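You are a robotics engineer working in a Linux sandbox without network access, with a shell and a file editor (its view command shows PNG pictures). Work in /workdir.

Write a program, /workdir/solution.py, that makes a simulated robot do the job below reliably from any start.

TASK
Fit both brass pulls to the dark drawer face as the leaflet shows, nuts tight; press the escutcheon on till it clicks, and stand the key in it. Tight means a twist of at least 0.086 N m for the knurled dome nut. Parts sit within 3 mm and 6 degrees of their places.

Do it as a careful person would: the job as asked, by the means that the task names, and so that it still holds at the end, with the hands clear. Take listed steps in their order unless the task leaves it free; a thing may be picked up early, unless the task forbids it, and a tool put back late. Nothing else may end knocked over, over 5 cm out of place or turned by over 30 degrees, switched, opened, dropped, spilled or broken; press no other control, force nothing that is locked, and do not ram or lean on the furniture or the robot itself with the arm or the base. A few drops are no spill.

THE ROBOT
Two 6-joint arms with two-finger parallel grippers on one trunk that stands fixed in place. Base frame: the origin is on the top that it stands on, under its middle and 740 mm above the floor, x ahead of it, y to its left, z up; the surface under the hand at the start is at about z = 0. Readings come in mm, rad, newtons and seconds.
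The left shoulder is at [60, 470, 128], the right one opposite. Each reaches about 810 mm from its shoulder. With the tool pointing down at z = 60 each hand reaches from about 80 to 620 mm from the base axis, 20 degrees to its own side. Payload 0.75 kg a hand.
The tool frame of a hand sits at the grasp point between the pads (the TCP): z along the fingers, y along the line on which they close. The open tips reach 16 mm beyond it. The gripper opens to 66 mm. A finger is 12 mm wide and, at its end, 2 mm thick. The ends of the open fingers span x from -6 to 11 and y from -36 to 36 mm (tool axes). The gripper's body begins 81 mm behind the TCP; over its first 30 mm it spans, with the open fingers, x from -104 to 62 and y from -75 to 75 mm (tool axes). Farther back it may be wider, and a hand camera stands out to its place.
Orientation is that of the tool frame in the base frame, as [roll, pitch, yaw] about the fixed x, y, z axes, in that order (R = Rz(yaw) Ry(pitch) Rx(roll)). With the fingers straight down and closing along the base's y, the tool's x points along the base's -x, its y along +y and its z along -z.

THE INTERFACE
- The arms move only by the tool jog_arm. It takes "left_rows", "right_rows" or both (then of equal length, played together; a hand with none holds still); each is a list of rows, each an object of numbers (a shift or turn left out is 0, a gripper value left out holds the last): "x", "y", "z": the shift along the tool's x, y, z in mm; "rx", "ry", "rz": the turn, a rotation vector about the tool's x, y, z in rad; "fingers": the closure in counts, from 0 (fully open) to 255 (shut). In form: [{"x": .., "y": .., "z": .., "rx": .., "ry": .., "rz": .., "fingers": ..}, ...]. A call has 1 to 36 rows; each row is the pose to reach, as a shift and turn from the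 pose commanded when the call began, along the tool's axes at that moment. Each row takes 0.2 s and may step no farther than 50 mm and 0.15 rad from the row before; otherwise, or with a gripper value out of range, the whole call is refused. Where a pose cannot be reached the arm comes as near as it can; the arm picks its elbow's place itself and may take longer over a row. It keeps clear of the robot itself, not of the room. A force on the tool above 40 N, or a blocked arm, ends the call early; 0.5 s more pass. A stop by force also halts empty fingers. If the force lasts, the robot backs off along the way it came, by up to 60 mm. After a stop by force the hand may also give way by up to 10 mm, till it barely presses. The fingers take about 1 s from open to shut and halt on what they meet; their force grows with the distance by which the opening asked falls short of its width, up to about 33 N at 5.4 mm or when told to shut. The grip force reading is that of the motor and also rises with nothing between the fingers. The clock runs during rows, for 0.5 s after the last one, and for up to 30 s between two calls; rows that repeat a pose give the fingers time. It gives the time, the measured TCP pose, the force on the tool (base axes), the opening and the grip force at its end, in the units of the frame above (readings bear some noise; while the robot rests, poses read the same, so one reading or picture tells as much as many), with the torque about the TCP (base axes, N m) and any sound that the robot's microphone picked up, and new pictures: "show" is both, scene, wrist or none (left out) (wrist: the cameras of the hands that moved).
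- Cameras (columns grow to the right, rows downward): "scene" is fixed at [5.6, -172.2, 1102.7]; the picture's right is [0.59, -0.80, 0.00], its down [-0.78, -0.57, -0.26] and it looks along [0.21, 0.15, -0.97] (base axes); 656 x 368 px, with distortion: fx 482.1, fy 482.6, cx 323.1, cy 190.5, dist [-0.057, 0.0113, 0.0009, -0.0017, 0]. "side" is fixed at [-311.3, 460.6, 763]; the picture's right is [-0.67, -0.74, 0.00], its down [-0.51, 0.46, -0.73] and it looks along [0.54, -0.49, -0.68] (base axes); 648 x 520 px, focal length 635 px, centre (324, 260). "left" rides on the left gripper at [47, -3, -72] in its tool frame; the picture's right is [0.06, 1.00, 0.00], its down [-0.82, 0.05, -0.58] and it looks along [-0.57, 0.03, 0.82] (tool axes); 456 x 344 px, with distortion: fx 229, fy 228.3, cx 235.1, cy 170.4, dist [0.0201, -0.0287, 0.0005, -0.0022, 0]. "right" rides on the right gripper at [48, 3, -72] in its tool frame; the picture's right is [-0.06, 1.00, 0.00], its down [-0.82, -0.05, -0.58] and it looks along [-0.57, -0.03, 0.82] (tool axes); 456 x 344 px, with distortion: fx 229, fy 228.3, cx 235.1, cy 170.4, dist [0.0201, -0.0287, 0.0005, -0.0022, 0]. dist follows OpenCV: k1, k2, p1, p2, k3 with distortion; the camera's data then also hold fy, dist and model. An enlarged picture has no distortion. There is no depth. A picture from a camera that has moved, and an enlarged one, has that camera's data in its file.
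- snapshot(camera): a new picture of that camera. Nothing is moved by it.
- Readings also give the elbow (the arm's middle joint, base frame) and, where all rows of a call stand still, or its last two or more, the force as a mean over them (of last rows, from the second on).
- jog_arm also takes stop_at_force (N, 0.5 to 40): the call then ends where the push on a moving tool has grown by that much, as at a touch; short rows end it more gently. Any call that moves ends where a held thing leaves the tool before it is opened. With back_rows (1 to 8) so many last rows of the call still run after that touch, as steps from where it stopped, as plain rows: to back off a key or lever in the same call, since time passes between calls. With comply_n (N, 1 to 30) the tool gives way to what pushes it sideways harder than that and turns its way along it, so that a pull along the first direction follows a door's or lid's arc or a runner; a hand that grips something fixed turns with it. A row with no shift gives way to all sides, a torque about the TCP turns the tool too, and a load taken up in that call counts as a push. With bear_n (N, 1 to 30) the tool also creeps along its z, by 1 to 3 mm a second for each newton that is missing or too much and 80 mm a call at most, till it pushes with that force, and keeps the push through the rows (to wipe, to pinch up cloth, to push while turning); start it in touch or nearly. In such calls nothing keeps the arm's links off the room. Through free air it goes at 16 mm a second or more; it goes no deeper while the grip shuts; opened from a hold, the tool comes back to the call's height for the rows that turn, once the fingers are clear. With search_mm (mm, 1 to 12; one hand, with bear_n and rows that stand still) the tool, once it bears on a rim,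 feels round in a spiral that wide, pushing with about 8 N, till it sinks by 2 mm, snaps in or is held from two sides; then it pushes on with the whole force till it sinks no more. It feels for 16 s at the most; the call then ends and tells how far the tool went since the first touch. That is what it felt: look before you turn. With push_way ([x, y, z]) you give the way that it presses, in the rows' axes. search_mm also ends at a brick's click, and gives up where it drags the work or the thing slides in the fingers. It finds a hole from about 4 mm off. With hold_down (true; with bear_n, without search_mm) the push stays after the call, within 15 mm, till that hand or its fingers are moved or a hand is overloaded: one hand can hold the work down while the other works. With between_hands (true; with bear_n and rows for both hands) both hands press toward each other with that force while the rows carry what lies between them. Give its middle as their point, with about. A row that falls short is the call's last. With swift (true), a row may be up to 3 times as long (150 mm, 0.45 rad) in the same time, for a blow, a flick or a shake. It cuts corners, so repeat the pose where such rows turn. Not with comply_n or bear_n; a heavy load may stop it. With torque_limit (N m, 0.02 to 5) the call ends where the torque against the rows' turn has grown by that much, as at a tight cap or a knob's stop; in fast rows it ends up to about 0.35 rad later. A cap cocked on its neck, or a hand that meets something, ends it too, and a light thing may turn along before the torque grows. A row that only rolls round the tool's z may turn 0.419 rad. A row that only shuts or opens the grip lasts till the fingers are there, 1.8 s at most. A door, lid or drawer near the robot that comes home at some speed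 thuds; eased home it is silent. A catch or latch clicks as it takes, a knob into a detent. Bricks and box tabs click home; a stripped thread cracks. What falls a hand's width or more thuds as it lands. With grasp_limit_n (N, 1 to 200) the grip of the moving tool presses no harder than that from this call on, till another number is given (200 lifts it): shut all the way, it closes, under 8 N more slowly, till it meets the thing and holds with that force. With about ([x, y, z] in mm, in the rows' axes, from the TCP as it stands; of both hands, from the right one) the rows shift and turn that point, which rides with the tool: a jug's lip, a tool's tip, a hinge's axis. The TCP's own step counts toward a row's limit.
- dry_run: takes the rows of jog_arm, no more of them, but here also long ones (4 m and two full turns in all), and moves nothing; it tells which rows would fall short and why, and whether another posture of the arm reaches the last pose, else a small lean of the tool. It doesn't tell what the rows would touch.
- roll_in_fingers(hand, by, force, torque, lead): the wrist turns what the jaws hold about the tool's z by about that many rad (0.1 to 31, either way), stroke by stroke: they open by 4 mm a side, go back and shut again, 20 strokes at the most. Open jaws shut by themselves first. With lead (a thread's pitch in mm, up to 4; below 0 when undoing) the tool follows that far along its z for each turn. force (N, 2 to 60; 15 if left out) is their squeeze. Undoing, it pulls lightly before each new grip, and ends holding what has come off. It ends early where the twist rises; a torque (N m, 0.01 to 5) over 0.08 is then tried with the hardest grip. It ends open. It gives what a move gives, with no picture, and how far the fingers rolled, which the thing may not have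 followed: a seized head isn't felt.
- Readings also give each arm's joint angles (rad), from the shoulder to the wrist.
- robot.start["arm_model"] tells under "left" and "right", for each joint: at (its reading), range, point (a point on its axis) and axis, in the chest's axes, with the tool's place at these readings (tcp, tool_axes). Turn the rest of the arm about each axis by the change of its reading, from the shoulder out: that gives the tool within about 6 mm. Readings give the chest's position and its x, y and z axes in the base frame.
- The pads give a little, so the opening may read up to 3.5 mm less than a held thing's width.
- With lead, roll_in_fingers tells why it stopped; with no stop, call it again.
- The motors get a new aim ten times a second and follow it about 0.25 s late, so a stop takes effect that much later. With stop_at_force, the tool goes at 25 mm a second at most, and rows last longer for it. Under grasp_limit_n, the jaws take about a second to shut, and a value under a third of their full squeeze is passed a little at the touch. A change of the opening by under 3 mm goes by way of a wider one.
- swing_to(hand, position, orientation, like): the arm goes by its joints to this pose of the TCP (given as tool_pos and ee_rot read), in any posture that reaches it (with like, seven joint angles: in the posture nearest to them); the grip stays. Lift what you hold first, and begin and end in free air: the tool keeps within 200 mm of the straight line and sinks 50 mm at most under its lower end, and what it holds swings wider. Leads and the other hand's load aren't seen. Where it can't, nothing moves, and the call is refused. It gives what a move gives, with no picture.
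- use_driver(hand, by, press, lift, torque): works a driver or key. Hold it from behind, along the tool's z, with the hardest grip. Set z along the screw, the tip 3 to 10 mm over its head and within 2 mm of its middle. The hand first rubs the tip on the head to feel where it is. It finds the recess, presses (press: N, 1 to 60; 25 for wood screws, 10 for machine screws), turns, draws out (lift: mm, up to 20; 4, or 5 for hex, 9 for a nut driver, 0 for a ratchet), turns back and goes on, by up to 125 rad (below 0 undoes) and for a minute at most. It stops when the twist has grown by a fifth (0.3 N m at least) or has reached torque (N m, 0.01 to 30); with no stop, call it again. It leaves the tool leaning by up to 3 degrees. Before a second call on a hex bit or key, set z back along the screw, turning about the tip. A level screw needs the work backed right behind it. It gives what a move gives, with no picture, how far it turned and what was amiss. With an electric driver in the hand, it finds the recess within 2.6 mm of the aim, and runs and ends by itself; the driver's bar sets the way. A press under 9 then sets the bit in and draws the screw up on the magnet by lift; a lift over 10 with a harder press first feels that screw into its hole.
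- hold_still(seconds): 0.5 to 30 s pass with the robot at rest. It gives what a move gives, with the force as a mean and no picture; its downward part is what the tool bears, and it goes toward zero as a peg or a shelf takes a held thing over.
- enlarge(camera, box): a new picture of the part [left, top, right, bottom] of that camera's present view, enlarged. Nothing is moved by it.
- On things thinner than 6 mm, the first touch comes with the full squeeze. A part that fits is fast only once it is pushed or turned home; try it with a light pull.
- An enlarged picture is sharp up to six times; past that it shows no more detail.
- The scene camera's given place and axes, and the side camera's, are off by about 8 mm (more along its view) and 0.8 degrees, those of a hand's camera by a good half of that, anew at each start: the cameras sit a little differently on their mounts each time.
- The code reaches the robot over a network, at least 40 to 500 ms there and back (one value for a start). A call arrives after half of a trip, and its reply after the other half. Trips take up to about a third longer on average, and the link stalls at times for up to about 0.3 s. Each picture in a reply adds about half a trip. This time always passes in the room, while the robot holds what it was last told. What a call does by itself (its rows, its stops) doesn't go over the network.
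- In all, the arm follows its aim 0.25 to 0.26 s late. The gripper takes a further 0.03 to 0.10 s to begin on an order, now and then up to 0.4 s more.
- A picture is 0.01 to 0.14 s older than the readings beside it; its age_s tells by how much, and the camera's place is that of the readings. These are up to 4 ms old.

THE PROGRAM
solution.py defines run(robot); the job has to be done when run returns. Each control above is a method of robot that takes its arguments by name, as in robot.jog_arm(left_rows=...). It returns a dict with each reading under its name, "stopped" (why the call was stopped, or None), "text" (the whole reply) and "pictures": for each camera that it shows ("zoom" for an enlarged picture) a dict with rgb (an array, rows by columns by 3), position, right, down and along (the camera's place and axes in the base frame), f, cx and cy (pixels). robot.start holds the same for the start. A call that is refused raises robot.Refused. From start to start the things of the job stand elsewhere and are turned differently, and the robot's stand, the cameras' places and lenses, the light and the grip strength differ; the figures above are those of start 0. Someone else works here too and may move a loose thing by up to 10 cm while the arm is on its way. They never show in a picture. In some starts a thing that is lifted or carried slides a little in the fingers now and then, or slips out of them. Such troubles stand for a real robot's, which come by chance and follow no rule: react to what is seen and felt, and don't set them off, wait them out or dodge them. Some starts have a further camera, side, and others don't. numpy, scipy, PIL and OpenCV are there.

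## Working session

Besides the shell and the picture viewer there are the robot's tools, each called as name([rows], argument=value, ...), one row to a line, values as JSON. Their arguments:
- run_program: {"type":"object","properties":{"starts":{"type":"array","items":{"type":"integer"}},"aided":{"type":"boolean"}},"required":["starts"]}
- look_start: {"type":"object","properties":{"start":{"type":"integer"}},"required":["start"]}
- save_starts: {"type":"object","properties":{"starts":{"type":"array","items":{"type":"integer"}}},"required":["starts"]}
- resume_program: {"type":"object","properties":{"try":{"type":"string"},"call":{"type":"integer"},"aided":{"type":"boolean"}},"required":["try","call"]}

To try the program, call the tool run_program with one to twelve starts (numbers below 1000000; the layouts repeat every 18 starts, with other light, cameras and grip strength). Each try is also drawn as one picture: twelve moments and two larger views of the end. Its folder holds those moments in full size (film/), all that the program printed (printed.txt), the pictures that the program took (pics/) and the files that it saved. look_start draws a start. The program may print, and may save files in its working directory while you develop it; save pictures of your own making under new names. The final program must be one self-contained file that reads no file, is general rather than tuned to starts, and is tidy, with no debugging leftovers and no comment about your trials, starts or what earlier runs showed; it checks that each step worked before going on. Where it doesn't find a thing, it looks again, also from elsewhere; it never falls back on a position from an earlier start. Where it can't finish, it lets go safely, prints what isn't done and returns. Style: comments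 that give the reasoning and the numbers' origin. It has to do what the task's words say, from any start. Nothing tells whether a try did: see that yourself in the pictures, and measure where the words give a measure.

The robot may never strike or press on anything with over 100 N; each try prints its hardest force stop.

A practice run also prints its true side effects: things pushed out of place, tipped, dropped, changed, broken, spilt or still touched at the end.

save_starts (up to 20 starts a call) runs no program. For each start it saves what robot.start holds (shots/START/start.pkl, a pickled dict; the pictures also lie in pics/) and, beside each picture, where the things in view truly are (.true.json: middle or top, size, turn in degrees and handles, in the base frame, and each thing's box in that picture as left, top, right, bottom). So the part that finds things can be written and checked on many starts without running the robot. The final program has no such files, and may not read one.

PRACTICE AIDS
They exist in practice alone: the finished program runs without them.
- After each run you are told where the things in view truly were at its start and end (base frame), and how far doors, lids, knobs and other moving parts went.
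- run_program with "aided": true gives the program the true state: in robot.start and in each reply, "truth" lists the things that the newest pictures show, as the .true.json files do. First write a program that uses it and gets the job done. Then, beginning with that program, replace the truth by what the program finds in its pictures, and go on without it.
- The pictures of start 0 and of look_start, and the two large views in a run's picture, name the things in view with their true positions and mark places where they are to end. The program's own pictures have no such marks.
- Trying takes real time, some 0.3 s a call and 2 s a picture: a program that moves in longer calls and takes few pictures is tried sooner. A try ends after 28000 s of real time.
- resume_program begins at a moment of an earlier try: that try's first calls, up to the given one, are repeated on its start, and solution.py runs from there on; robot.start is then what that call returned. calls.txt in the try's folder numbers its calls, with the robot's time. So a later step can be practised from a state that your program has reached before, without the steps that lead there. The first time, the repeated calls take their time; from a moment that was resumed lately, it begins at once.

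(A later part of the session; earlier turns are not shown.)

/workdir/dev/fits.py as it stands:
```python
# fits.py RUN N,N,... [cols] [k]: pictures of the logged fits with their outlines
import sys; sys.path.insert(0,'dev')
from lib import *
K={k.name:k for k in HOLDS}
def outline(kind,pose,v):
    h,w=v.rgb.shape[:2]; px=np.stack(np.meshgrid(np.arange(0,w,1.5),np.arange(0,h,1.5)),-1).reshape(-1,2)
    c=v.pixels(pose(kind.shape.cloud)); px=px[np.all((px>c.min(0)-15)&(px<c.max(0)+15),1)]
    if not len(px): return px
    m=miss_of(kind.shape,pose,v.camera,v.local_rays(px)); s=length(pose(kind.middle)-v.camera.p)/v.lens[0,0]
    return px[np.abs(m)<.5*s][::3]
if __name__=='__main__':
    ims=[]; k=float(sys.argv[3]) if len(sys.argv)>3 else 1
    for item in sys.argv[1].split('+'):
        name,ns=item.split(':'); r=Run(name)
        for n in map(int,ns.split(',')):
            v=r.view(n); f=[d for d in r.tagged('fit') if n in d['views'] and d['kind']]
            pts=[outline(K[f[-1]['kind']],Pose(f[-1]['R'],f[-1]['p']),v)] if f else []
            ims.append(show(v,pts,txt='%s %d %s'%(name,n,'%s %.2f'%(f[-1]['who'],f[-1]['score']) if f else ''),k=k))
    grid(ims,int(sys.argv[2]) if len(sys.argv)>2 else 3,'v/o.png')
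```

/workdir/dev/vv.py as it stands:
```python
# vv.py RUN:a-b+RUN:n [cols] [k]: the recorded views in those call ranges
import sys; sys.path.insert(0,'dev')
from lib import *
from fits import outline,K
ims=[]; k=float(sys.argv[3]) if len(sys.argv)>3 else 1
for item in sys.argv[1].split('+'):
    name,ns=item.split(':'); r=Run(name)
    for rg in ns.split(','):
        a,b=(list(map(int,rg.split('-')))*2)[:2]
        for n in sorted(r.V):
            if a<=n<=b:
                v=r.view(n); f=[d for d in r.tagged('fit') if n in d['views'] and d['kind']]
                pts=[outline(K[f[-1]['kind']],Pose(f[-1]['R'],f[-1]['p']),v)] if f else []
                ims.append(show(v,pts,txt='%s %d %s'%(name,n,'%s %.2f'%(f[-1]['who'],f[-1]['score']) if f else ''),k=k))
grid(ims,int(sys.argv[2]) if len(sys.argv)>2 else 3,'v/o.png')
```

View /workdir/v/o.png

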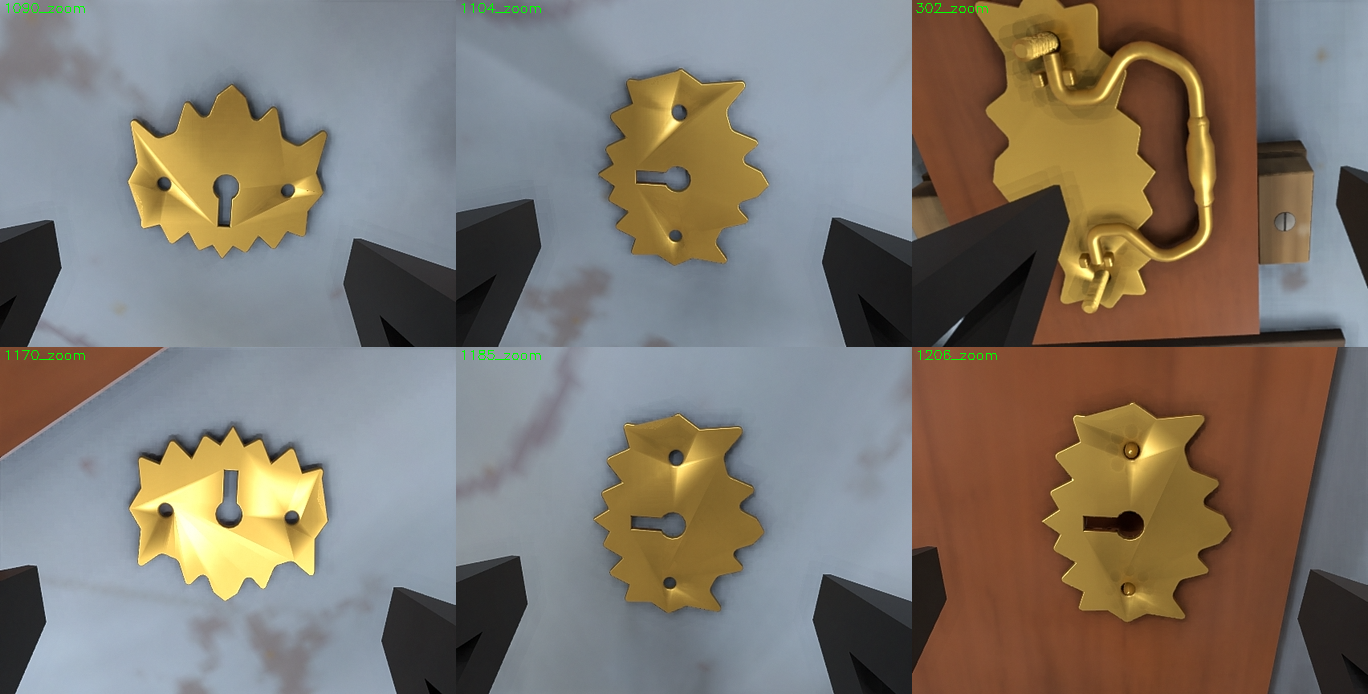

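```bash
cd /workdir && sed -n '/^\[240 /,/^\[253 /p;/^\[316 /,/^\[330 /p;/^\[39[0-9] /,/^\[403 /p' runs/028_start84/log.txt | cut -c1-150; grep -E "face |is_seen backplate" runs/028_start84/log.txt; python dev/vv.py 028_start84:241-252,317-329,390-402 3 1
```

```text
[240 374]   held [ 4. 38. 12.] y180 t180 gap 6.8 33.2
[240 374] CHECK mount
[240 374]  MOUNT bail left [315.3   1.4  40. ]
[242 378]    fit in_hand bail [258.5 -55.1  72.3] y-89 t1 0.97
[242 378]   in hand moved [ 0.2  0.  -0.4] [-0.2 -0.2 -0. ] gap 6.6
[245 383]    settle in 2 [ 0.3 -0.9  2.4]
[246 385]    sink 9.4 [ 0.6 -1.4 -3.3] [-4  8  5]
[247 387]    sink 6.5 [ 1.3 -2.6 -3.3] [-2  2  8]
[247 387]    lower left 0.5
[252 392]    fit is_seen bail [316.9  -1.5  40. ] y-89 t0 0.94
[252 392] TROUBLE the bail is not on its seat
[252 392] CHECK free_hands
[254 394] CHECK bail
[291 448]  sighted [ 368. -253.   55.] 18 -> 363,-247/25
[294 451]  identify ['key'] [ 363. -248.   55.] -> 0.86 key [ 362.7 -248.7   11.6] y91 t2
[294 451]   keyway [ 362.7 -248.7   11.6] y91 t2 2 211
[294 451]   keyway [ 362.7 -248.7   11.6] y-89 t2 2 289
[294 451] stock b359,-199/52 b98,-206/18 b209,11/19 b73,-55/16 b276,-92/16 b402,72/15 b165,-347/20 b498,-241/19 b393,30/16 b283,-28/20 b281,9/44 s364,
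[296 454]  sighted [ 359. -200.   10.] 53 -> 359,-199/53
[299 456]  identify ['bac', 'bai', 'esc'] [ 360. -200.   10.] -> 0.93 escutcheon [ 357.  -200.5   10. ] y-91 t2
[302 464]  sighted [281.  10.  42.] 45 -> 291,-1/67
[305 466]  identify ['bac', 'bai', 'esc'] [292.  -1.  42.] -> 0.94 bail [316.5  -1.5  40.5] y-89 t0
[305 466]  PICK bail left [316.5  -1.5  40.5] y-89 t0 tool t0 q5 0.3
[309 471]    fit pick bail [316.8  -1.5  40.5] y-89 t0 0.94
[313 478]    settle in 3 [ 0.9 -1.4 12.5]
[314 480]    sink 14.5 [ 0.   0.6 -1.4] [-4  9  2]
[314 480]    lower left -1.4
[315 481]    shut 7.0
[316 482]   held [ 2.5 38.  11.3] y-180 t180 gap 7.0 33.0
[316 482]   held [ 2.5 38.  11.3] y-180 t180 gap 7.0 33.0
[316 482] CHECK mount
[316 482] CHECK mount
[316 482]  MOUNT bail left [315.3   1.4  40. ]
[316 482]  MOUNT bail left [315.3   1.4  40. ]
[318 485]    fit in_hand bail [257.5 -57.7  76.6] y-89 t0 0.95
[318 485]    fit in_hand bail [257.5 -57.7  76.6] y-89 t0 0.95
[318 485]   in hand moved [ 0.1  0.  -0.3] [-0.3 -0.1 -0.3] gap 7.0
[318 485]   in hand moved [ 0.1  0.  -0.3] [-0.3 -0.1 -0.3] gap 7.0
[322 491]    settle in 3 [ 0.  -1.   4.1]
[322 491]    settle in 3 [ 0.  -1.   4.1]
[323 493]    sink 11.1 [ 0.2 -1.  -3. ] [-4  8  3]
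[323 493]    sink 11.1 [ 0.2 -1.  -3. ] [-4  8  3]
[324 495]    sink 6.2 [ 1.  -2.3 -2.8] [-2  6  6]
[324 495]    sink 6.2 [ 1.  -2.3 -2.8] [-2  6  6]
[324 495]    lower left 0.3
[324 495]    lower left 0.3
[329 500]    fit is_seen bail [316.9  -1.5  40. ] y-90 t0 0.95
[329 500]    fit is_seen bail [316.9  -1.5  40. ] y-90 t0 0.95
[329 500] TROUBLE the bail is not on its seat
[329 500] TROUBLE the bail is not on its seat
[329 500] CHECK free_hands
[329 500] CHECK free_hands
[331 502] CHECK bail
[331 502] CHECK bail
[368 556]  sighted [ 363. -251.   55.] 22 -> 364,-247/23
[368 556]  sighted [ 363. -251.   55.] 22 -> 364,-247/23
[371 558]  identify ['key'] [ 365. -248.   55.] -> 0.84 key [ 363.5 -248.4   10.9] y91 t1
[371 558]  identify ['key'] [ 365. -248.   55.] -> 0.84 key [ 363.5 -248.4   10.9] y91 t1
[371 558]   keyway [ 363.5 -248.4   10.9] y91 t1 2 218
[371 558]   keyway [ 363.5 -248.4   10.9] y91 t1 2 218
[371 558]   keyway [ 363.5 -248.4   10.9] y-89 t1 2 321
[371 558]   keyway [ 363.5 -248.4   10.9] y-89 t1 2 321
[371 558] stock b359,-199/52 b99,-206/19 b209,11/18 b274,-93/16 b165,-348/20 b403,72/15 b497,-241/20 b73,-56/17 b391,31/20 b286,-2/64 s364,-249/25
[371 558] stock b359,-199/52 b99,-206/19 b209,11/18 b274,-93/16 b165,-348/20 b403,72/15 b497,-241/20 b73,-56/17 b391,31/20 b286,-2/64 s364,-249/25
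[373 562]  sighted [ 359. -200.   10.] 53 -> 360,-199/53
[373 562]  sighted [ 359. -200.   10.] 53 -> 360,-199/53
[376 564]  identify ['bac', 'bai', 'esc'] [ 360. -200.   10.] -> 0.92 escutcheon [ 357.2 -200.6    9.9] y-91 t1
[376 564]  identify ['bac', 'bai', 'esc'] [ 360. -200.   10.] -> 0.92 escutcheon [ 357.2 -200.6    9.9] y-91 t1
[378 568]  sighted [287.  -3.  42.] 65 -> 294,-1/67
[378 568]  sighted [287.  -3.  42.] 65 -> 294,-1/67
[381 570]  identify ['bac', 'bai', 'esc'] [294.  -1.  42.] -> 0.96 bail [316.9  -0.9  41.3] y-89 t2
[381 570]  identify ['bac', 'bai', 'esc'] [294.  -1.  42.] -> 0.96 bail [316.9  -0.9  41.3] y-89 t2
[381 570]  PICK bail left [316.9  -0.9  41.3] y-89 t2 tool t2 q5 0.3
[381 570]  PICK bail left [316.9  -0.9  41.3] y-89 t2 tool t2 q5 0.3
[386 581]    fit pick bail [316.7  -1.2  41.6] y-89 t2 0.94
[386 581]    fit pick bail [316.7  -1.2  41.6] y-89 t2 0.94
[387 583]    settle in 0 [ 0.5 -2.1 14.9]
[387 583]    settle in 0 [ 0.5 -2.1 14.9]
[388 585]    sink 17.2 [-0.4 -0.2 -0.2] [-4  8  3]
[388 585]    sink 17.2 [-0.4 -0.2 -0.2] [-4  8  3]
[388 585]    lower left -0.2
[388 585]    lower left -0.2
[389 587]    shut 6.5
[389 587]    shut 6.5
[390 588]   held [ 3.5 38.  12.4] y180 t180 gap 6.5 33.2
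[390 588]   held [ 3.5 38.  12.4] y180 t180 gap 6.5 33.2
[390 588]   held [ 3.5 38.  12.4] y180 t180 gap 6.5 33.2
[390 588] CHECK mount
[390 588] CHECK mount
[390 588] CHECK mount
[390 588]  MOUNT bail left [315.3   1.4  40. ]
[390 588]  MOUNT bail left [315.3   1.4  40. ]
[390 588]  MOUNT bail left [315.3   1.4  40. ]
[392 591]    fit in_hand bail [258.1 -53.9  74.9] y-89 t1 0.96
[392 591]    fit in_hand bail [258.1 -53.9  74.9] y-89 t1 0.96
[392 591]    fit in_hand bail [258.1 -53.9  74.9] y-89 t1 0.96
[392 591]   in hand moved [0.8 0.1 0. ] [ 0.4 -1.4 -0.1] gap 6.5
[392 591]   in hand moved [0.8 0.1 0. ] [ 0.4 -1.4 -0.1] gap 6.5
[392 591]   in hand moved [0.8 0.1 0. ] [ 0.4 -1.4 -0.1] gap 6.5
[395 596]    settle in 2 [ 0.8 -0.6  3.7]
[395 596]    settle in 2 [ 0.8 -0.6  3.7]
[395 596]    settle in 2 [ 0.8 -0.6  3.7]
[396 597]    sink 10.7 [ 0.6 -0.4 -4. ] [-4 10  3]
[396 597]    sink 10.7 [ 0.6 -0.4 -4. ] [-4 10  3]
[396 597]    sink 10.7 [ 0.6 -0.4 -4. ] [-4 10  3]
[397 599]    sink 6.0 [ 0.8 -0.8 -4.1] [-5 11  4]
[397 599]    sink 6.0 [ 0.8 -0.8 -4.1] [-5 11  4]
[397 599]    sink 6.0 [ 0.8 -0.8 -4.1] [-5 11  4]
[397 599]    lower left -0.1
[397 599]    lower left -0.1
[397 599]    lower left -0.1
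[402 604]    fit is_seen bail [315.8   0.4  40. ] y-89 t0 0.91
[402 604]    fit is_seen bail [315.8   0.4  40. ] y-89 t0 0.91
[402 604]    fit is_seen bail [315.8   0.4  40. ] y-89 t0 0.91
[403 606] DONE bail t=606
[403 606] DONE bail t=606
[403 606] DONE bail t=606
[403 606] CHECK collar
[403 606] CHECK collar
[406 612]  sighted [ 165. -348.   10.] 20 -> 166,-347/19
[406 612]  sighted [ 165. -348.   10.] 20 -> 166,-347/19
[409 615]  identify ['col', 'nut'] [ 166. -347.   10.] -> 0.92 collar [ 166.1 -347.1    0.2] y0 t0
[409 615]  identify ['col', 'nut'] [ 166. -347.   10.] -> 0.92 collar [ 166.1 -347.1    0.2] y0 t0
[409 615]   ways square_grips 0 best 99.0
[409 615]   ways square_grips 0 best 99.0
[439 615]   ways tipped_grips 15 best 0.8
[439 615]   ways tipped_grips 15 best 0.8
[439 615]  PICK collar right [ 166.1 -347.1    0.2] y0 t0 tool t14 q5 0.2
[439 615]  PICK collar right [ 166.1 -347.1    0.2] y0 t0 tool t14 q5 0.2
[443 626]    fit pick collar [ 166.5 -347.2   -0.4] y0 t0 0.92
[443 626]    fit pick collar [ 166.5 -347.2   -0.4] y0 t0 0.92
[445 630]    settle in 1 [ 6.9  7.6 15.4]
[445 630]    settle in 1 [ 6.9  7.6 15.4]
[446 631]    sink 3.0 [ 4.4  5.2 12.5] [-2 -3  0]
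[446 631]    sink 3.0 [ 4.4  5.2 12.5] [-2 -3  0]
[447 632]    sink 3.0 [3.4 4.8 8.8] [-1 -2  1]
[447 632]    sink 3.0 [3.4 4.8 8.8] [-1 -2  1]
[448 634]    sink 3.0 [1.8 3.2 5.4] [-1 -2  2]
[448 634]    sink 3.0 [1.8 3.2 5.4] [-1 -2  2]
[449 635]    sink 3.0 [-0.2  1.5  2.7] [-1 -1  1]
[449 635]    sink 3.0 [-0.2  1.5  2.7] [-1 -1  1]
[450 637]    sink 2.7 [-1.4 -0.5 -0.6] [-2 -1  2]
[450 637]    sink 2.7 [-1.4 -0.5 -0.6] [-2 -1  2]
[450 637]    lower left -0.6
[450 637]    lower left -0.6
[451 638]    shut 16.9
[451 638]    shut 16.9
[452 640]   held [-0.4 -0.  19.6] y-149 t164 gap 16.9 33.0
[452 640]   held [-0.4 -0.  19.6] y-149 t164 gap 16.9 33.0
[452 640]  PUT collar right [206.1 -69.2   0.7] y122 t1 tool t14
[452 640]  PUT collar right [206.1 -69.2   0.7] y122 t1 tool t14
[455 650]    sink 9.5 [ 38.8 272.5  -0.6] [-1 -6  8]
[455 650]    sink 9.5 [ 38.8 272.5  -0.6] [-1 -6  8]
[455 650]    lower left -1.0
[455 650]    lower left -1.0
[458 654] CHECK collar
[458 654] CHECK collar
[461 660]  sighted [204. -74.  12.] 18 -> 204,-75/19
[461 660]  sighted [204. -74.  12.] 18 -> 204,-75/19
[464 662]  identify ['col', 'nut'] [204. -75.  10.] -> 0.93 collar [204.4 -75.2  -0.7] y-0 t0
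[464 662]  identify ['col', 'nut'] [204. -75.  10.] -> 0.93 collar [204.4 -75.2  -0.7] y-0 t0
[464 662]  PICK collar right [204.4 -75.2  -0.7] y-0 t0 tool t-0 q5 0.1
[464 662]  PICK collar right [204.4 -75.2  -0.7] y-0 t0 tool t-0 q5 0.1
[468 668]    fit pick collar [204.5 -75.3  -0.9] y-0 t0 0.97
[468 668]    fit pick collar [204.5 -75.3  -0.9] y-0 t0 0.97
[470 672]    settle in 1 [ 0.7  3.3 14.8]
[470 672]    settle in 1 [ 0.7  3.3 14.8]
[471 674]    sink 13.1 [-0.4  1.1  2.6] [0 1 3]
[471 674]    sink 13.1 [-0.4  1.1  2.6] [0 1 3]
[472 675]    sink 2.6 [-1.  -0.6  0.5] [ 0 -1  1]
[472 675]    sink 2.6 [-1.  -0.6  0.5] [ 0 -1  1]
[472 675]    lower left 0.5
[472 675]    lower left 0.5
[473 677]    shut 16.9
[473 677]    shut 16.9
[474 678]   held [ 1.2 -0.  21.5] y-120 t180 gap 16.9 33.1
[474 678]   held [ 1.2 -0.  21.5] y-120 t180 gap 16.9 33.1
[474 678] CHECK mount
[474 678] CHECK mount
[474 678]  MOUNT collar right [316.  -36.5  38. ]
[474 678]  MOUNT collar right [316.  -36.5  38. ]
[476 681]    fit in_hand collar [345.1 -67.   83.1] y-1 t1 1.00
[476 681]    fit in_hand collar [345.1 -67.   83.1] y-1 t1 1.00
[476 681]   in hand moved [-0.1 -0.2 -0.2] [0.1 0.3 0. ] gap 16.9
[476 681]   in hand moved [-0.1 -0.2 -0.2] [0.1 0.3 0. ] gap 16.9
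[480 687]    settle in 3 [0.9 1.  5.7]
[480 687]    settle in 3 [0.9 1.  5.7]
[481 689]    sink 12.7 [ 0.1 -0.5 -6.7] [-3 -5  0]
[481 689]    sink 12.7 [ 0.1 -0.5 -6.7] [-3 -5  0]
[482 690]    sink 5.0 [-0.  -0.4 -9.8] [-1 -2  2]
[482 690]    sink 5.0 [-0.  -0.4 -9.8] [-1 -2  2]
[484 694]    sink 11.6 [ -0.   -0.6 -20. ] [-4 -7  4]
[484 694]    sink 11.6 [ -0.   -0.6 -20. ] [-4 -7  4]
[484 694]    lower left -1.0
[484 694]    lower left -1.0
[487 697]    shut 16.9
[487 697]    shut 16.9
[490 701] DONE collar t=701
[490 701] DONE collar t=701
[490 701] CHECK collar
[490 701] CHECK collar
[493 709]  sighted [ 497. -241.   10.] 20 -> 498,-241/19
[493 709]  sighted [ 497. -241.   10.] 20 -> 498,-241/19
[496 711]  identify ['col', 'nut'] [ 498. -241.   10.] -> 0.99 collar [ 498.5 -241.4   -0.1] y-0 t0
[496 711]  identify ['col', 'nut'] [ 498. -241.   10.] -> 0.99 collar [ 498.5 -241.4   -0.1] y-0 t0
[496 711]  PICK collar right [ 498.5 -241.4   -0.1] y-0 t0 tool t-0 q5 1.0
[496 711]  PICK collar right [ 498.5 -241.4   -0.1] y-0 t0 tool t-0 q5 1.0
[500 718]    fit pick collar [ 498.6 -241.5   -0.3] y-0 t0 1.00
[500 718]    fit pick collar [ 498.6 -241.5   -0.3] y-0 t0 1.00
[504 724]    settle in 3 [ 3.2  1.1 14.4]
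[504 724]    settle in 3 [ 3.2  1.1 14.4]
[505 726]    sink 14.4 [ 1.2 -0.4 -0.5] [0 0 2]
[505 726]    sink 14.4 [ 1.2 -0.4 -0.5] [0 0 2]
[505 726]    lower left -0.5
[505 726]    lower left -0.5
[506 728]    shut 16.7
[506 728]    shut 16.7
[507 729]   held [ 3.4 -0.  20.5] y150 t180 gap 16.7 33.1
[507 729]   held [ 3.4 -0.  20.5] y150 t180 gap 16.7 33.1
[507 729]  PUT collar right [151.6 -10.9   0.5] y75 t0 tool t-0
[507 729]  PUT collar right [151.6 -10.9   0.5] y75 t0 tool t-0
[510 738]    sink 9.7 [-348.   229.1   -2. ] [-1 -3  3]
[510 738]    sink 9.7 [-348.   229.1   -2. ] [-1 -3  3]
[510 738]    lower left -2.3
[510 738]    lower left -2.3
[513 742] CHECK collar
[513 742] CHECK collar
[513 742]  PICK collar left [149.7 -13.4   0. ] y75 t0 tool t-0 q5 0.1
[513 742]  PICK collar left [149.7 -13.4   0. ] y75 t0 tool t-0 q5 0.1
[518 752]    fit pick collar [150.7 -13.8  -0.2] y75 t0 0.92
[518 752]    fit pick collar [150.7 -13.8  -0.2] y75 t0 0.92
[520 756]    settle in 1 [ 0.7 -4.1 14.7]
[520 756]    settle in 1 [ 0.7 -4.1 14.7]
[521 758]    sink 14.7 [ 0.4 -2.1  0.2] [0 3 2]
[521 758]    sink 14.7 [ 0.4 -2.1  0.2] [0 3 2]
[521 758]    lower left 0.2
[521 758]    lower left 0.2
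[522 759]    shut 16.3
[522 759]    shut 16.3
[523 760]   held [ 4.3  0.  21.3] y15 t180 gap 16.3 32.7
[523 760]   held [ 4.3  0.  21.3] y15 t180 gap 16.3 32.7
[523 760] CHECK mount
[523 760] CHECK mount
[523 760]  MOUNT collar left [314.6  39.4  38. ]
[523 760]  MOUNT collar left [314.6  39.4  38. ]
[525 763]    fit in_hand collar [261.6  97.5  72.1] y105 t0 0.98
[525 763]    fit in_hand collar [261.6  97.5  72.1] y105 t0 0.98
[525 763]   in hand moved [-0.2  0.1  0.3] [0.1 0.2 0. ] gap 16.3
[525 763]   in hand moved [-0.2  0.1  0.3] [0.1 0.2 0. ] gap 16.3
[532 774]    settle in 6 [ 0.4 -0.6  1.9]
[532 774]    settle in 6 [ 0.4 -0.6  1.9]
[533 775]    sink 8.9 [ 0.4 -0.8 -5.1] [-1  2  2]
[533 775]    sink 8.9 [ 0.4 -0.8 -5.1] [-1  2  2]
[534 777]    sink 5.0 [ 1.  -0.1 -7.7] [-1  1  2]
[534 777]    sink 5.0 [ 1.  -0.1 -7.7] [-1  1  2]
[536 780]    sink 11.3 [  1.   -0.1 -19.8] [-5  9  5]
[536 780]    sink 11.3 [  1.   -0.1 -19.8] [-5  9  5]
[536 780]    lower left -0.8
[536 780]    lower left -0.8
[539 783]    shut 16.3
[539 783]    shut 16.3
[542 787] DONE collar t=787
[542 787] DONE collar t=787
[542 787] CHECK collar
[542 787] CHECK collar
[546 796]  sighted [ 100. -206.   10.] 19 -> 98,-205/19
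[546 796]  sighted [ 100. -206.   10.] 19 -> 98,-205/19
[549 798]  identify ['col', 'nut'] [  99. -206.   10.] -> 0.94 collar [  99.  -205.6   -0.3] y0 t0
[549 798]  identify ['col', 'nut'] [  99. -206.   10.] -> 0.94 collar [  99.  -205.6   -0.3] y0 t0
[549 798]  PICK collar right [  99.  -205.6   -0.3] y0 t0 tool t-0 q5 -0.2
[549 798]  PICK collar right [  99.  -205.6   -0.3] y0 t0 tool t-0 q5 -0.2
[553 806]    fit pick collar [  99.2 -205.2   -0.7] y0 t0 1.00
[553 806]    fit pick collar [  99.2 -205.2   -0.7] y0 t0 1.00
[556 811]    settle in 2 [ 1.   5.3 15.2]
[556 811]    settle in 2 [ 1.   5.3 15.2]
[557 812]    sink 5.5 [0.8 1.5 8.6] [ 0 -2  0]
[557 812]    sink 5.5 [0.8 1.5 8.6] [ 0 -2  0]
[558 814]    sink 5.5 [ 0.7 -1.2  1.4] [ 0 -2  1]
[558 814]    sink 5.5 [ 0.7 -1.2  1.4] [ 0 -2  1]
[559 815]    sink 1.4 [ 0.4 -3.4 -1.9] [ 0 -4  0]
[559 815]    sink 1.4 [ 0.4 -3.4 -1.9] [ 0 -4  0]
[559 815]    lower left -1.9
[559 815]    lower left -1.9
[560 816]    shut 16.9
[560 816]    shut 16.9
[561 818]   held [-1.3 -0.  19. ] y-90 t178 gap 16.9 33.4
[561 818]   held [-1.3 -0.  19. ] y-90 t178 gap 16.9 33.4
[561 818]  PUT collar right [153.4  -5.7   2. ] y-101 t2 tool t-0
[561 818]  PUT collar right [153.4  -5.7   2. ] y-101 t2 tool t-0
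[564 826]    sink 6.4 [ 50.9 196.7  -1.8] [ 0 -5  5]
[564 826]    sink 6.4 [ 50.9 196.7  -1.8] [ 0 -5  5]
[564 826]    lower left -2.5
[564 826]    lower left -2.5
[567 830] CHECK collar
[567 830] CHECK collar
[567 830]  PICK collar left [153.6  -9.2   0. ] y-101 t0 tool t-0 q5 0.1
[567 830]  PICK collar left [153.6  -9.2   0. ] y-101 t0 tool t-0 q5 0.1
[572 842]    fit pick collar [152.9  -8.7  -0. ] y-101 t0 0.92
< truncated lines 299-826 >
... CHECK nut
[987 1636] CHECK nut
[987 1636]  PICK nut left [395.6  28.6  -0.8] y-0 t0 tool t-0 q5 1.6
[987 1636]  PICK nut left [395.6  28.6  -0.8] y-0 t0 tool t-0 q5 1.6
[992 1646]    fit pick nut [395.   28.4  -1. ] y-0 t0 0.88
[992 1646]    fit pick nut [395.   28.4  -1. ] y-0 t0 0.88
[994 1650]    settle in 1 [ 1.4 -2.1 13.8]
[994 1650]    settle in 1 [ 1.4 -2.1 13.8]
[995 1652]    sink 15.8 [-0.2  0.8  0.6] [-6  8  3]
[995 1652]    sink 15.8 [-0.2  0.8  0.6] [-6  8  3]
[995 1652]    lower left 0.6
[995 1652]    lower left 0.6
[996 1654]    shut 12.9
[996 1654]    shut 12.9
[997 1655]   held [-0.2  0.  17.3] y29 t179 gap 12.9 33.6
[997 1655]   held [-0.2  0.  17.3] y29 t179 gap 12.9 33.6
[997 1655] CHECK mount
[997 1655] CHECK mount
[997 1655]  MOUNT nut left [310.9 249.4  50.5]
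[997 1655]  MOUNT nut left [310.9 249.4  50.5]
[1000 1665]    fit in_hand nut [337.5 278.1  85.1] y-96 t1 0.94
[1000 1665]    fit in_hand nut [337.5 278.1  85.1] y-96 t1 0.94
[1000 1665]   in hand moved [0.1 0.3 0.4] [-0.1  0.1 -0. ] gap 12.9
[1000 1665]   in hand moved [0.1 0.3 0.4] [-0.1  0.1 -0. ] gap 12.9
[1003 1670]    settle in 2 [ 0.1 -0.9  3.3]
[1003 1670]    settle in 2 [ 0.1 -0.9  3.3]
[1004 1672]    sink 10.3 [-0.4  0.4 -3.2] [-1  2  7]
[1004 1672]    sink 10.3 [-0.4  0.4 -3.2] [-1  2  7]
[1005 1675]    roll 5.47 q5 2.69 T 0.08 [310.3 249.6  54.6] gap 12.9 
[1005 1675]    roll 5.47 q5 2.69 T 0.08 [310.3 249.6  54.6] gap 12.9 
[1006 1677]    sink -6.0 [-0.8 -0.  -3.7] [  7  -6 -12]
[1006 1677]    sink -6.0 [-0.8 -0.  -3.7] [  7  -6 -12]
[1009 1680]    sink -3.0 [309.8 250.1  59. ] [ 4 -4 -2]
[1009 1680]    sink -3.0 [309.8 250.1  59. ] [ 4 -4 -2]
[1010 1684]    roll -5.41 q5 -2.70 T -0.11 [310.4 250.   60. ] gap 25.1 
[1010 1684]    roll -5.41 q5 -2.70 T -0.11 [310.4 250.   60. ] gap 25.1 
[1011 1685]    settle in 1 [-0.2  0.5  0.7]
[1011 1685]    settle in 1 [-0.2  0.5  0.7]
[1012 1687]    shut 12.5
[1012 1687]    shut 12.5
[1013 1696]    roll 5.49 q5 2.69 T 0.11 [309.8 250.1  52.8] gap 12.5 
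[1013 1696]    roll 5.49 q5 2.69 T 0.11 [309.8 250.1  52.8] gap 12.5 
[1016 1699]    sink -3.0 [-2.4  1.6  1.6] [ 0 -1 -4]
[1016 1699]    sink -3.0 [-2.4  1.6  1.6] [ 0 -1 -4]
[1017 1703]    roll -5.39 q5 -2.69 T -0.09 [309.7 250.   58.3] gap 24.9 
[1017 1703]    roll -5.39 q5 -2.69 T -0.09 [309.7 250.   58.3] gap 24.9 
[1019 1706]    settle in 2 [-1.   0.2  0.4]
[1019 1706]    settle in 2 [-1.   0.2  0.4]
[1020 1707]    shut 12.7
[1020 1707]    shut 12.7
[1021 1716]    roll 5.49 q5 2.69 T 0.10 [309.9 249.9  53.3] gap 12.7 
[1021 1716]    roll 5.49 q5 2.69 T 0.10 [309.9 249.9  53.3] gap 12.7 
[1024 1719]    sink -3.0 [-0.6  0.1  4.6] [ 4 -3 -2]
[1024 1719]    sink -3.0 [-0.6  0.1  4.6] [ 4 -3 -2]
[1025 1723]    roll -5.39 q5 -2.70 T -0.05 [309.8 250.   58.5] gap 25.0 
[1025 1723]    roll -5.39 q5 -2.70 T -0.05 [309.8 250.   58.5] gap 25.0 
[1027 1726]    settle in 2 [-1.  -0.   0.3]
[1027 1726]    settle in 2 [-1.  -0.   0.3]
[1028 1727]    shut 12.8
[1028 1727]    shut 12.8
[1029 1736]    roll 5.48 q5 2.68 T 0.10 [311.  249.7  53.2] gap 12.9 
[1029 1736]    roll 5.48 q5 2.68 T 0.10 [311.  249.7  53.2] gap 12.9 
[1032 1740]    sink -3.0 [ 0.3 -0.4  3.4] [ 3 -2 -3]
[1032 1740]    sink -3.0 [ 0.3 -0.4  3.4] [ 3 -2 -3]
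[1033 1744]    roll -5.39 q5 -2.69 T -0.06 [311.1 248.7  58. ] gap 24.5 
[1033 1744]    roll -5.39 q5 -2.69 T -0.06 [311.1 248.7  58. ] gap 24.5 
[1034 1745]    settle in 1 [-0.2 -0.5  1.7]
[1034 1745]    settle in 1 [-0.2 -0.5  1.7]
[1035 1746]    shut 12.8
[1035 1746]    shut 12.8
[1036 1754]    roll 5.49 q5 2.68 T 0.12 [311.3 249.3  54.9] gap 12.8 
[1036 1754]    roll 5.49 q5 2.68 T 0.12 [311.3 249.3  54.9] gap 12.8 
[1039 1758]    sink -3.0 [-1.   0.6  2.7] [ 0  0 -5]
[1039 1758]    sink -3.0 [-1.   0.6  2.7] [ 0  0 -5]
[1040 1761]    roll -5.38 q5 -2.70 T -0.06 [311.4 249.1  58.7] gap 24.4 
[1040 1761]    roll -5.38 q5 -2.70 T -0.06 [311.4 249.1  58.7] gap 24.4 
[1043 1766]    settle in 3 [-0.6 -0.1 -0.3]
[1043 1766]    settle in 3 [-0.6 -0.1 -0.3]
[1044 1767]    shut 12.6
[1044 1767]    shut 12.6
[1045 1774]    roll 5.50 q5 2.70 T 0.07 [311.2 249.6  53. ] gap 12.6 
[1045 1774]    roll 5.50 q5 2.70 T 0.07 [311.2 249.6  53. ] gap 12.6 
[1048 1778]    sink -3.0 [-0.2 -0.   4.2] [ 3 -2 -1]
[1048 1778]    sink -3.0 [-0.2 -0.   4.2] [ 3 -2 -1]
[1049 1781]    roll -5.40 q5 -2.69 T -0.07 [310.9 248.7  58.2] gap 24.6 
[1049 1781]    roll -5.40 q5 -2.69 T -0.07 [310.9 248.7  58.2] gap 24.6 
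[1051 1784]    settle in 2 [ 0.3 -0.1  1.3]
[1051 1784]    settle in 2 [ 0.3 -0.1  1.3]
[1052 1785]    shut 12.5
[1052 1785]    shut 12.5
[1053 1793]    !! ['stopped in row 19 (left hand): the torque grew by the amount asked; the commanded pose is now the measured one']
[1053 1793]    !! ['stopped in row 19 (left hand): the torque grew by the amount asked; the commanded pose is now the measured one']
[1053 1793]    roll 5.50 q5 2.36 T -0.28 [311.9 249.5  54.1] gap 12.5 stopped in row 19 (left hand): the torque grew by the amount asked; the commande
[1053 1793]    roll 5.50 q5 2.36 T -0.28 [311.9 249.5  54.1] gap 12.5 stopped in row 19 (left hand): the torque grew by the amount asked; the commande
[1056 1797]    sink -3.0 [-0.3  1.3  4.1] [ 3 -3 -3]
[1056 1797]    sink -3.0 [-0.3  1.3  4.1] [ 3 -3 -3]
[1057 1800]    roll -5.05 q5 -2.70 T -0.11 [309.9 251.3  58.9] gap 24.3 
[1057 1800]    roll -5.05 q5 -2.70 T -0.11 [309.9 251.3  58.9] gap 24.3 
[1062 1807]    settle in 5 [-0.4  0.7  0.2]
[1062 1807]    settle in 5 [-0.4  0.7  0.2]
[1063 1809]    shut 13.7
[1063 1809]    shut 13.7
[1064 1810]    roll 0.20 q5 -2.63 T 0.15 [310.7 250.9  53.6] gap 13.6 
[1064 1810]    roll 0.20 q5 -2.63 T 0.15 [310.7 250.9  53.6] gap 13.6 
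[1065 1811]    roll 0.20 q5 -2.43 T 0.07 [310.9 251.2  53.7] gap 13.1 
[1065 1811]    roll 0.20 q5 -2.43 T 0.07 [310.9 251.2  53.7] gap 13.1 
[1066 1812]    roll 0.20 q5 -2.24 T 0.29 [311.5 250.8  54. ] gap 13.1 
[1066 1812]    roll 0.20 q5 -2.24 T 0.29 [311.5 250.8  54. ] gap 13.1 
[1066 1812]   withstands True fr 0.090
[1066 1812]   withstands True fr 0.090
[1069 1816]    sink -3.0 [-0.3  1.9  3. ] [ 1 -2 -3]
[1069 1816]    sink -3.0 [-0.3  1.9  3. ] [ 1 -2 -3]
[1070 1817]    roll -0.47 q5 -2.71 T -0.06 [311.1 251.1  58.1] gap 23.6 
[1070 1817]    roll -0.47 q5 -2.71 T -0.06 [311.1 251.1  58.1] gap 23.6 
[1074 1823]    settle in 4 [-0.4 -0.4  1. ]
[1074 1823]    settle in 4 [-0.4 -0.4  1. ]
[1075 1824]    shut 13.6
[1075 1824]    shut 13.6
[1076 1826]    roll 0.20 q5 -2.61 T 0.16 [311.3 249.1  54.6] gap 13.6 
[1076 1826]    roll 0.20 q5 -2.61 T 0.16 [311.3 249.1  54.6] gap 13.6 
[1077 1827]    roll 0.20 q5 -2.41 T 0.07 [311.  248.4  54.4] gap 12.7 
[1077 1827]    roll 0.20 q5 -2.41 T 0.07 [311.  248.4  54.4] gap 12.7 
[1078 1828]    roll 0.20 q5 -2.22 T 0.23 [310.6 247.9  54.4] gap 12.7 
[1078 1828]    roll 0.20 q5 -2.22 T 0.23 [310.6 247.9  54.4] gap 12.7 
[1079 1829]    roll 0.20 q5 -2.02 T 0.23 [310.2 246.7  54.5] gap 13.0 
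[1079 1829]    roll 0.20 q5 -2.02 T 0.23 [310.2 246.7  54.5] gap 13.0 
[1079 1829]   withstands True fr 0.085
[1079 1829]   withstands True fr 0.085
[1082 1833] DONE nut t=1833
[1082 1833] DONE nut t=1833
[1082 1833] CHECK escutcheon
[1082 1833] CHECK escutcheon
[1082 1833]  PICK escutcheon right [ 357.2 -200.6    9.9] y-91 t1 tool t1 q5 -0.9
[1082 1833]  PICK escutcheon right [ 357.2 -200.6    9.9] y-91 t1 tool t1 q5 -0.9
[1087 1845]    fit pick escutcheon [ 357.1 -200.2    9.6] y-91 t1 0.93
[1087 1845]    fit pick escutcheon [ 357.1 -200.2    9.6] y-91 t1 0.93
[1090 1851]    settle in 2 [ 3.7  3.4 15.3]
[1090 1851]    settle in 2 [ 3.7  3.4 15.3]
[1091 1852]    sink 11.9 [1.5 0.4 3.4] [-2 -3  1]
[1091 1852]    sink 11.9 [1.5 0.4 3.4] [-2 -3  1]
[1092 1854]    sink 5.5 [ 0.7  0.7 -0.1] [-2 -3  3]
[1092 1854]    sink 5.5 [ 0.7  0.7 -0.1] [-2 -3  3]
[1092 1854]    lower left -0.1
[1092 1854]    lower left -0.1
[1093 1855]    shut 36.5
[1093 1855]    shut 36.5
[1094 1857]   held [ 4.   1.4 16.1] y-1 t180 gap 36.5 33.6
[1094 1857]   held [ 4.   1.4 16.1] y-1 t180 gap 36.5 33.6
[1094 1857]  PUT escutcheon right [173.1   0.4   0.1] y-5 t0 tool t-0
[1094 1857]  PUT escutcheon right [173.1   0.4   0.1] y-5 t0 tool t-0
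[1097 1866]    sink 11.8 [-186.8  199.4   -9.2] [ 0 -2  5]
[1097 1866]    sink 11.8 [-186.8  199.4   -9.2] [ 0 -2  5]
[1097 1866]    lower left 0.4
[1097 1866]    lower left 0.4
[1100 1869] CHECK escutcheon
[1100 1869] CHECK escutcheon
[1100 1869]  PICK escutcheon left [172.3  -2.2   0. ] y-5 t0 tool t-0 q5 -1.3
[1100 1869]  PICK escutcheon left [172.3  -2.2   0. ] y-5 t0 tool t-0 q5 -1.3
[1106 1884]    fit pick escutcheon [171.4  -2.7   0.6] y-6 t0 0.97
[1106 1884]    fit pick escutcheon [171.4  -2.7   0.6] y-6 t0 0.97
[1107 1886]    settle in 0 [ 0.6 -3.1 15.3]
[1107 1886]    settle in 0 [ 0.6 -3.1 15.3]
[1108 1888]    sink 17.4 [-0.4  1.5 -0.2] [-2  6  1]
[1108 1888]    sink 17.4 [-0.4  1.5 -0.2] [-2  6  1]
[1108 1888]    lower left -0.2
[1108 1888]    lower left -0.2
[1109 1890]    shut 36.3
[1109 1890]    shut 36.3
[1110 1891]   held [ 2.6 -1.4 15.8] y179 t180 gap 36.3 32.9
[1110 1891]   held [ 2.6 -1.4 15.8] y179 t180 gap 36.3 32.9
[1110 1891] CHECK mount
[1110 1891] CHECK mount
[1110 1891]  MOUNT escutcheon left [321.4 106.6  36. ]
[1110 1891]  MOUNT escutcheon left [321.4 106.6  36. ]
[1112 1898]    fit in_hand escutcheon [361.3 105.9  72.1] y-90 t0 0.97
[1112 1898]    fit in_hand escutcheon [361.3 105.9  72.1] y-90 t0 0.97
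[1112 1898]   in hand moved [-0.3 -0.1 -0. ] [0.3 0.2 0.8] gap 36.3
[1112 1898]   in hand moved [-0.3 -0.1 -0. ] [0.3 0.2 0.8] gap 36.3
[1114 1901]    settle in 1 [ 0.3 -0.1  2.9]
[1114 1901]    settle in 1 [ 0.3 -0.1  2.9]
[1115 1903]    sink 9.9 [ 0.2  0.2 -3.2] [-2  3  2]
[1115 1903]    sink 9.9 [ 0.2  0.2 -3.2] [-2  3  2]
[1116 1904]    sink -8.7 [ 0.2 -0.3  6.7] [ 3 -4 -2]
[1116 1904]    sink -8.7 [ 0.2 -0.3  6.7] [ 3 -4 -2]
[1118 1906]    fit in_hand escutcheon [360.  107.5  73.5] y-90 t1 0.97
[1118 1906]    fit in_hand escutcheon [360.  107.5  73.5] y-90 t1 0.97
[1118 1906]   in hand moved [ 0.  -0.  -0.2] [-0.  -0.7 -0. ] gap 36.3
[1118 1906]   in hand moved [ 0.  -0.  -0.2] [-0.  -0.7 -0. ] gap 36.3
[1121 1911]    settle in 2 [ 0.4 -0.6  5.1]
[1121 1911]    settle in 2 [ 0.4 -0.6  5.1]
[1122 1913]    sink 12.1 [-0.3  0.6 -2.1] [-2  3  2]
[1122 1913]    sink 12.1 [-0.3  0.6 -2.1] [-2  3  2]
[1123 1914]    sink -7.6 [-0.5  0.5  6.5] [ 2 -3 -4]
[1123 1914]    sink -7.6 [-0.5  0.5  6.5] [ 2 -3 -4]
[1127 1920]    settle in 4 [ 0.1 -0.4  5.4]
[1127 1920]    settle in 4 [ 0.1 -0.4  5.4]
[1128 1922]    sink 12.4 [-0.1 -0.7 -4.7] [-2  3  3]
[1128 1922]    sink 12.4 [-0.1 -0.7 -4.7] [-2  3  3]
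[1129 1924]    sink 6.3 [ 0.5 -1.4 -4.8] [-2  2 10]
[1129 1924]    sink 6.3 [ 0.5 -1.4 -4.8] [-2  2 10]
[1129 1924]    lower left 0.3
[1129 1924]    lower left 0.3
[1134 1929]    fit is_seen escutcheon [321.4 106.5  36. ] y-90 t0 0.94
[1134 1929]    fit is_seen escutcheon [321.4 106.5  36. ] y-90 t0 0.94
[1135 1930] DONE escutcheon t=1930
[1135 1930] DONE escutcheon t=1930
[1135 1930]  PRESS
[1135 1930]  PRESS
[1141 1941]    settle in 2 [ 2.6 -2.1 16.4]
[1141 1941]    settle in 2 [ 2.6 -2.1 16.4]
[1142 1943]    sink 15.4 [0.9 0.2 1.3] [-1  1  3]
[1142 1943]    sink 15.4 [0.9 0.2 1.3] [-1  1  3]
[1143 1944]    !! ['heard: snap']
[1143 1944]    !! ['heard: snap']
[1143 1944]    sink 1.3 [ 1.3 -0.2  0.6] [-1  1  5]
[1143 1944]    sink 1.3 [ 1.3 -0.2  0.6] [-1  1  5]
[1143 1944]    lower left 0.6
[1143 1944]    lower left 0.6
[1145 1947] CHECK key
[1145 1947] CHECK key
[1145 1947]  PICK key right [ 363.5 -248.4   10.9] y-89 t1 tool t33 q5 -1.8
[1145 1947]  PICK key right [ 363.5 -248.4   10.9] y-89 t1 tool t33 q5 -1.8
[1150 1956]    fit pick key [ 363.7 -247.8   10.9] y-88 t2 0.92
[1150 1956]    fit pick key [ 363.7 -247.8   10.9] y-88 t2 0.92
[1150 1956]   keyway [ 363.7 -247.8   10.9] y-88 t2 3 543
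[1150 1956]   keyway [ 363.7 -247.8   10.9] y-88 t2 3 543
[1150 1956]   keyway [ 363.7 -247.8   10.9] y92 t2 3 355
[1150 1956]   keyway [ 363.7 -247.8   10.9] y92 t2 3 355
[1154 1963]    settle in 3 [ 1.1  0.7 13.7]
[1154 1963]    settle in 3 [ 1.1  0.7 13.7]
[1155 1965]    sink 9.4 [-0.3 -0.3  5.8] [-3 -1  2]
[1155 1965]    sink 9.4 [-0.3 -0.3  5.8] [-3 -1  2]
[1156 1966]    sink 5.8 [-0.9 -0.6  0.7] [-2  0  2]
[1156 1966]    sink 5.8 [-0.9 -0.6  0.7] [-2  0  2]
[1156 1966]    lower left 0.7
[1156 1966]    lower left 0.7
[1157 1968]    shut 25.0
[1157 1968]    shut 25.0
[1158 1969]   held [28.2  0.  53. ] y-1 t149 gap 24.9 32.8
[1158 1969]   held [28.2  0.  53. ] y-1 t149 gap 24.9 32.8
[1158 1969] CHECK mount
[1158 1969] CHECK mount
[1158 1969]  MOUNT key right [321.4 106.6  18. ]
[1158 1969]  MOUNT key right [321.4 106.6  18. ]
[1160 1974]    fit in_hand key [279.6  34.8  62.2] y-90 t6 0.77
[1160 1974]    fit in_hand key [279.6  34.8  62.2] y-90 t6 0.77
[1160 1974]    fit in_hand key [279.6  34.9  62.4] y90 t6 0.67
[1160 1974]    fit in_hand key [279.6  34.9  62.4] y90 t6 0.67
[1160 1974]    fit in_hand key [279.6  34.7  62.2] y-90 t6 0.76
[1160 1974]    fit in_hand key [279.6  34.7  62.2] y-90 t6 0.76
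[1160 1974]    fit in_hand key [279.6  34.9  62.3] y90 t6 0.67
[1160 1974]    fit in_hand key [279.6  34.9  62.3] y90 t6 0.67
[1160 1974]    fit in_hand key [279.6  34.8  62.2] y-90 t6 0.76
[1160 1974]    fit in_hand key [279.6  34.8  62.2] y-90 t6 0.76
[1160 1974]    fit in_hand key [279.6  33.6  61.5] y89 t3 0.68
[1160 1974]    fit in_hand key [279.6  33.6  61.5] y89 t3 0.68
[1160 1974]    fit in_hand key [279.2  24.4  61.8] y-89 t10 0.50
[1160 1974]    fit in_hand key [279.2  24.4  61.8] y-89 t10 0.50
[1160 1974]    fit in_hand key [279.6  32.3  61.1] y89 t2 0.64
[1160 1974]    fit in_hand key [279.6  32.3  61.1] y89 t2 0.64
[1160 1974]    fit in_hand key [279.1  24.2  62.1] y-89 t10 0.49
[1160 1974]    fit in_hand key [279.1  24.2  62.1] y-89 t10 0.49
[1160 1974]    fit in_hand key [279.2  24.7  62.3] y91 t9 0.49
[1160 1974]    fit in_hand key [279.2  24.7  62.3] y91 t9 0.49
[1160 1974]   in hand moved [-3.5 -1.5  1.5] [ 2.2 -5.7  0.7] gap 24.9
[1160 1974]   in hand moved [-3.5 -1.5  1.5] [ 2.2 -5.7  0.7] gap 24.9
[1165 1985]    settle in 4 [ 0.2 -0.1  2.9]
[1165 1985]    settle in 4 [ 0.2 -0.1  2.9]
[1166 1987]    sink 9.9 [-0.4 -0.2 -5.3] [-1 -4  1]
[1166 1987]    sink 9.9 [-0.4 -0.2 -5.3] [-1 -4  1]
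[1167 1988]    sink 5.0 [  0.6  -0.1 -10.5] [1 1 2]
[1167 1988]    sink 5.0 [  0.6  -0.1 -10.5] [1 1 2]
[1169 1991]    sink 7.8 [  0.5  -0.  -18.6] [-3 -6  6]
[1169 1991]    sink 7.8 [  0.5  -0.  -18.6] [-3 -6  6]
[1169 1991]    lower left 1.0
[1169 1991]    lower left 1.0
[1172 1995]    shut 24.7
[1172 1995]    shut 24.7
[1175 1999] DONE key t=1999
[1175 1999] DONE key t=1999
[1175 1999] CHECK free_hands
[1175 1999] CHECK free_hands
[1178 2005] END cpu 70
[1178 2005] END cpu 70
[101 153] face [309.4 106.4  36. ] y-89 t0 cpu 16
[133 201]    fit is_seen backplate [311.  211.5  36. ] y-89 t0 0.99
[184 285]    fit is_seen backplate [315.5   1.7  36. ] y-89 t0 0.93
```

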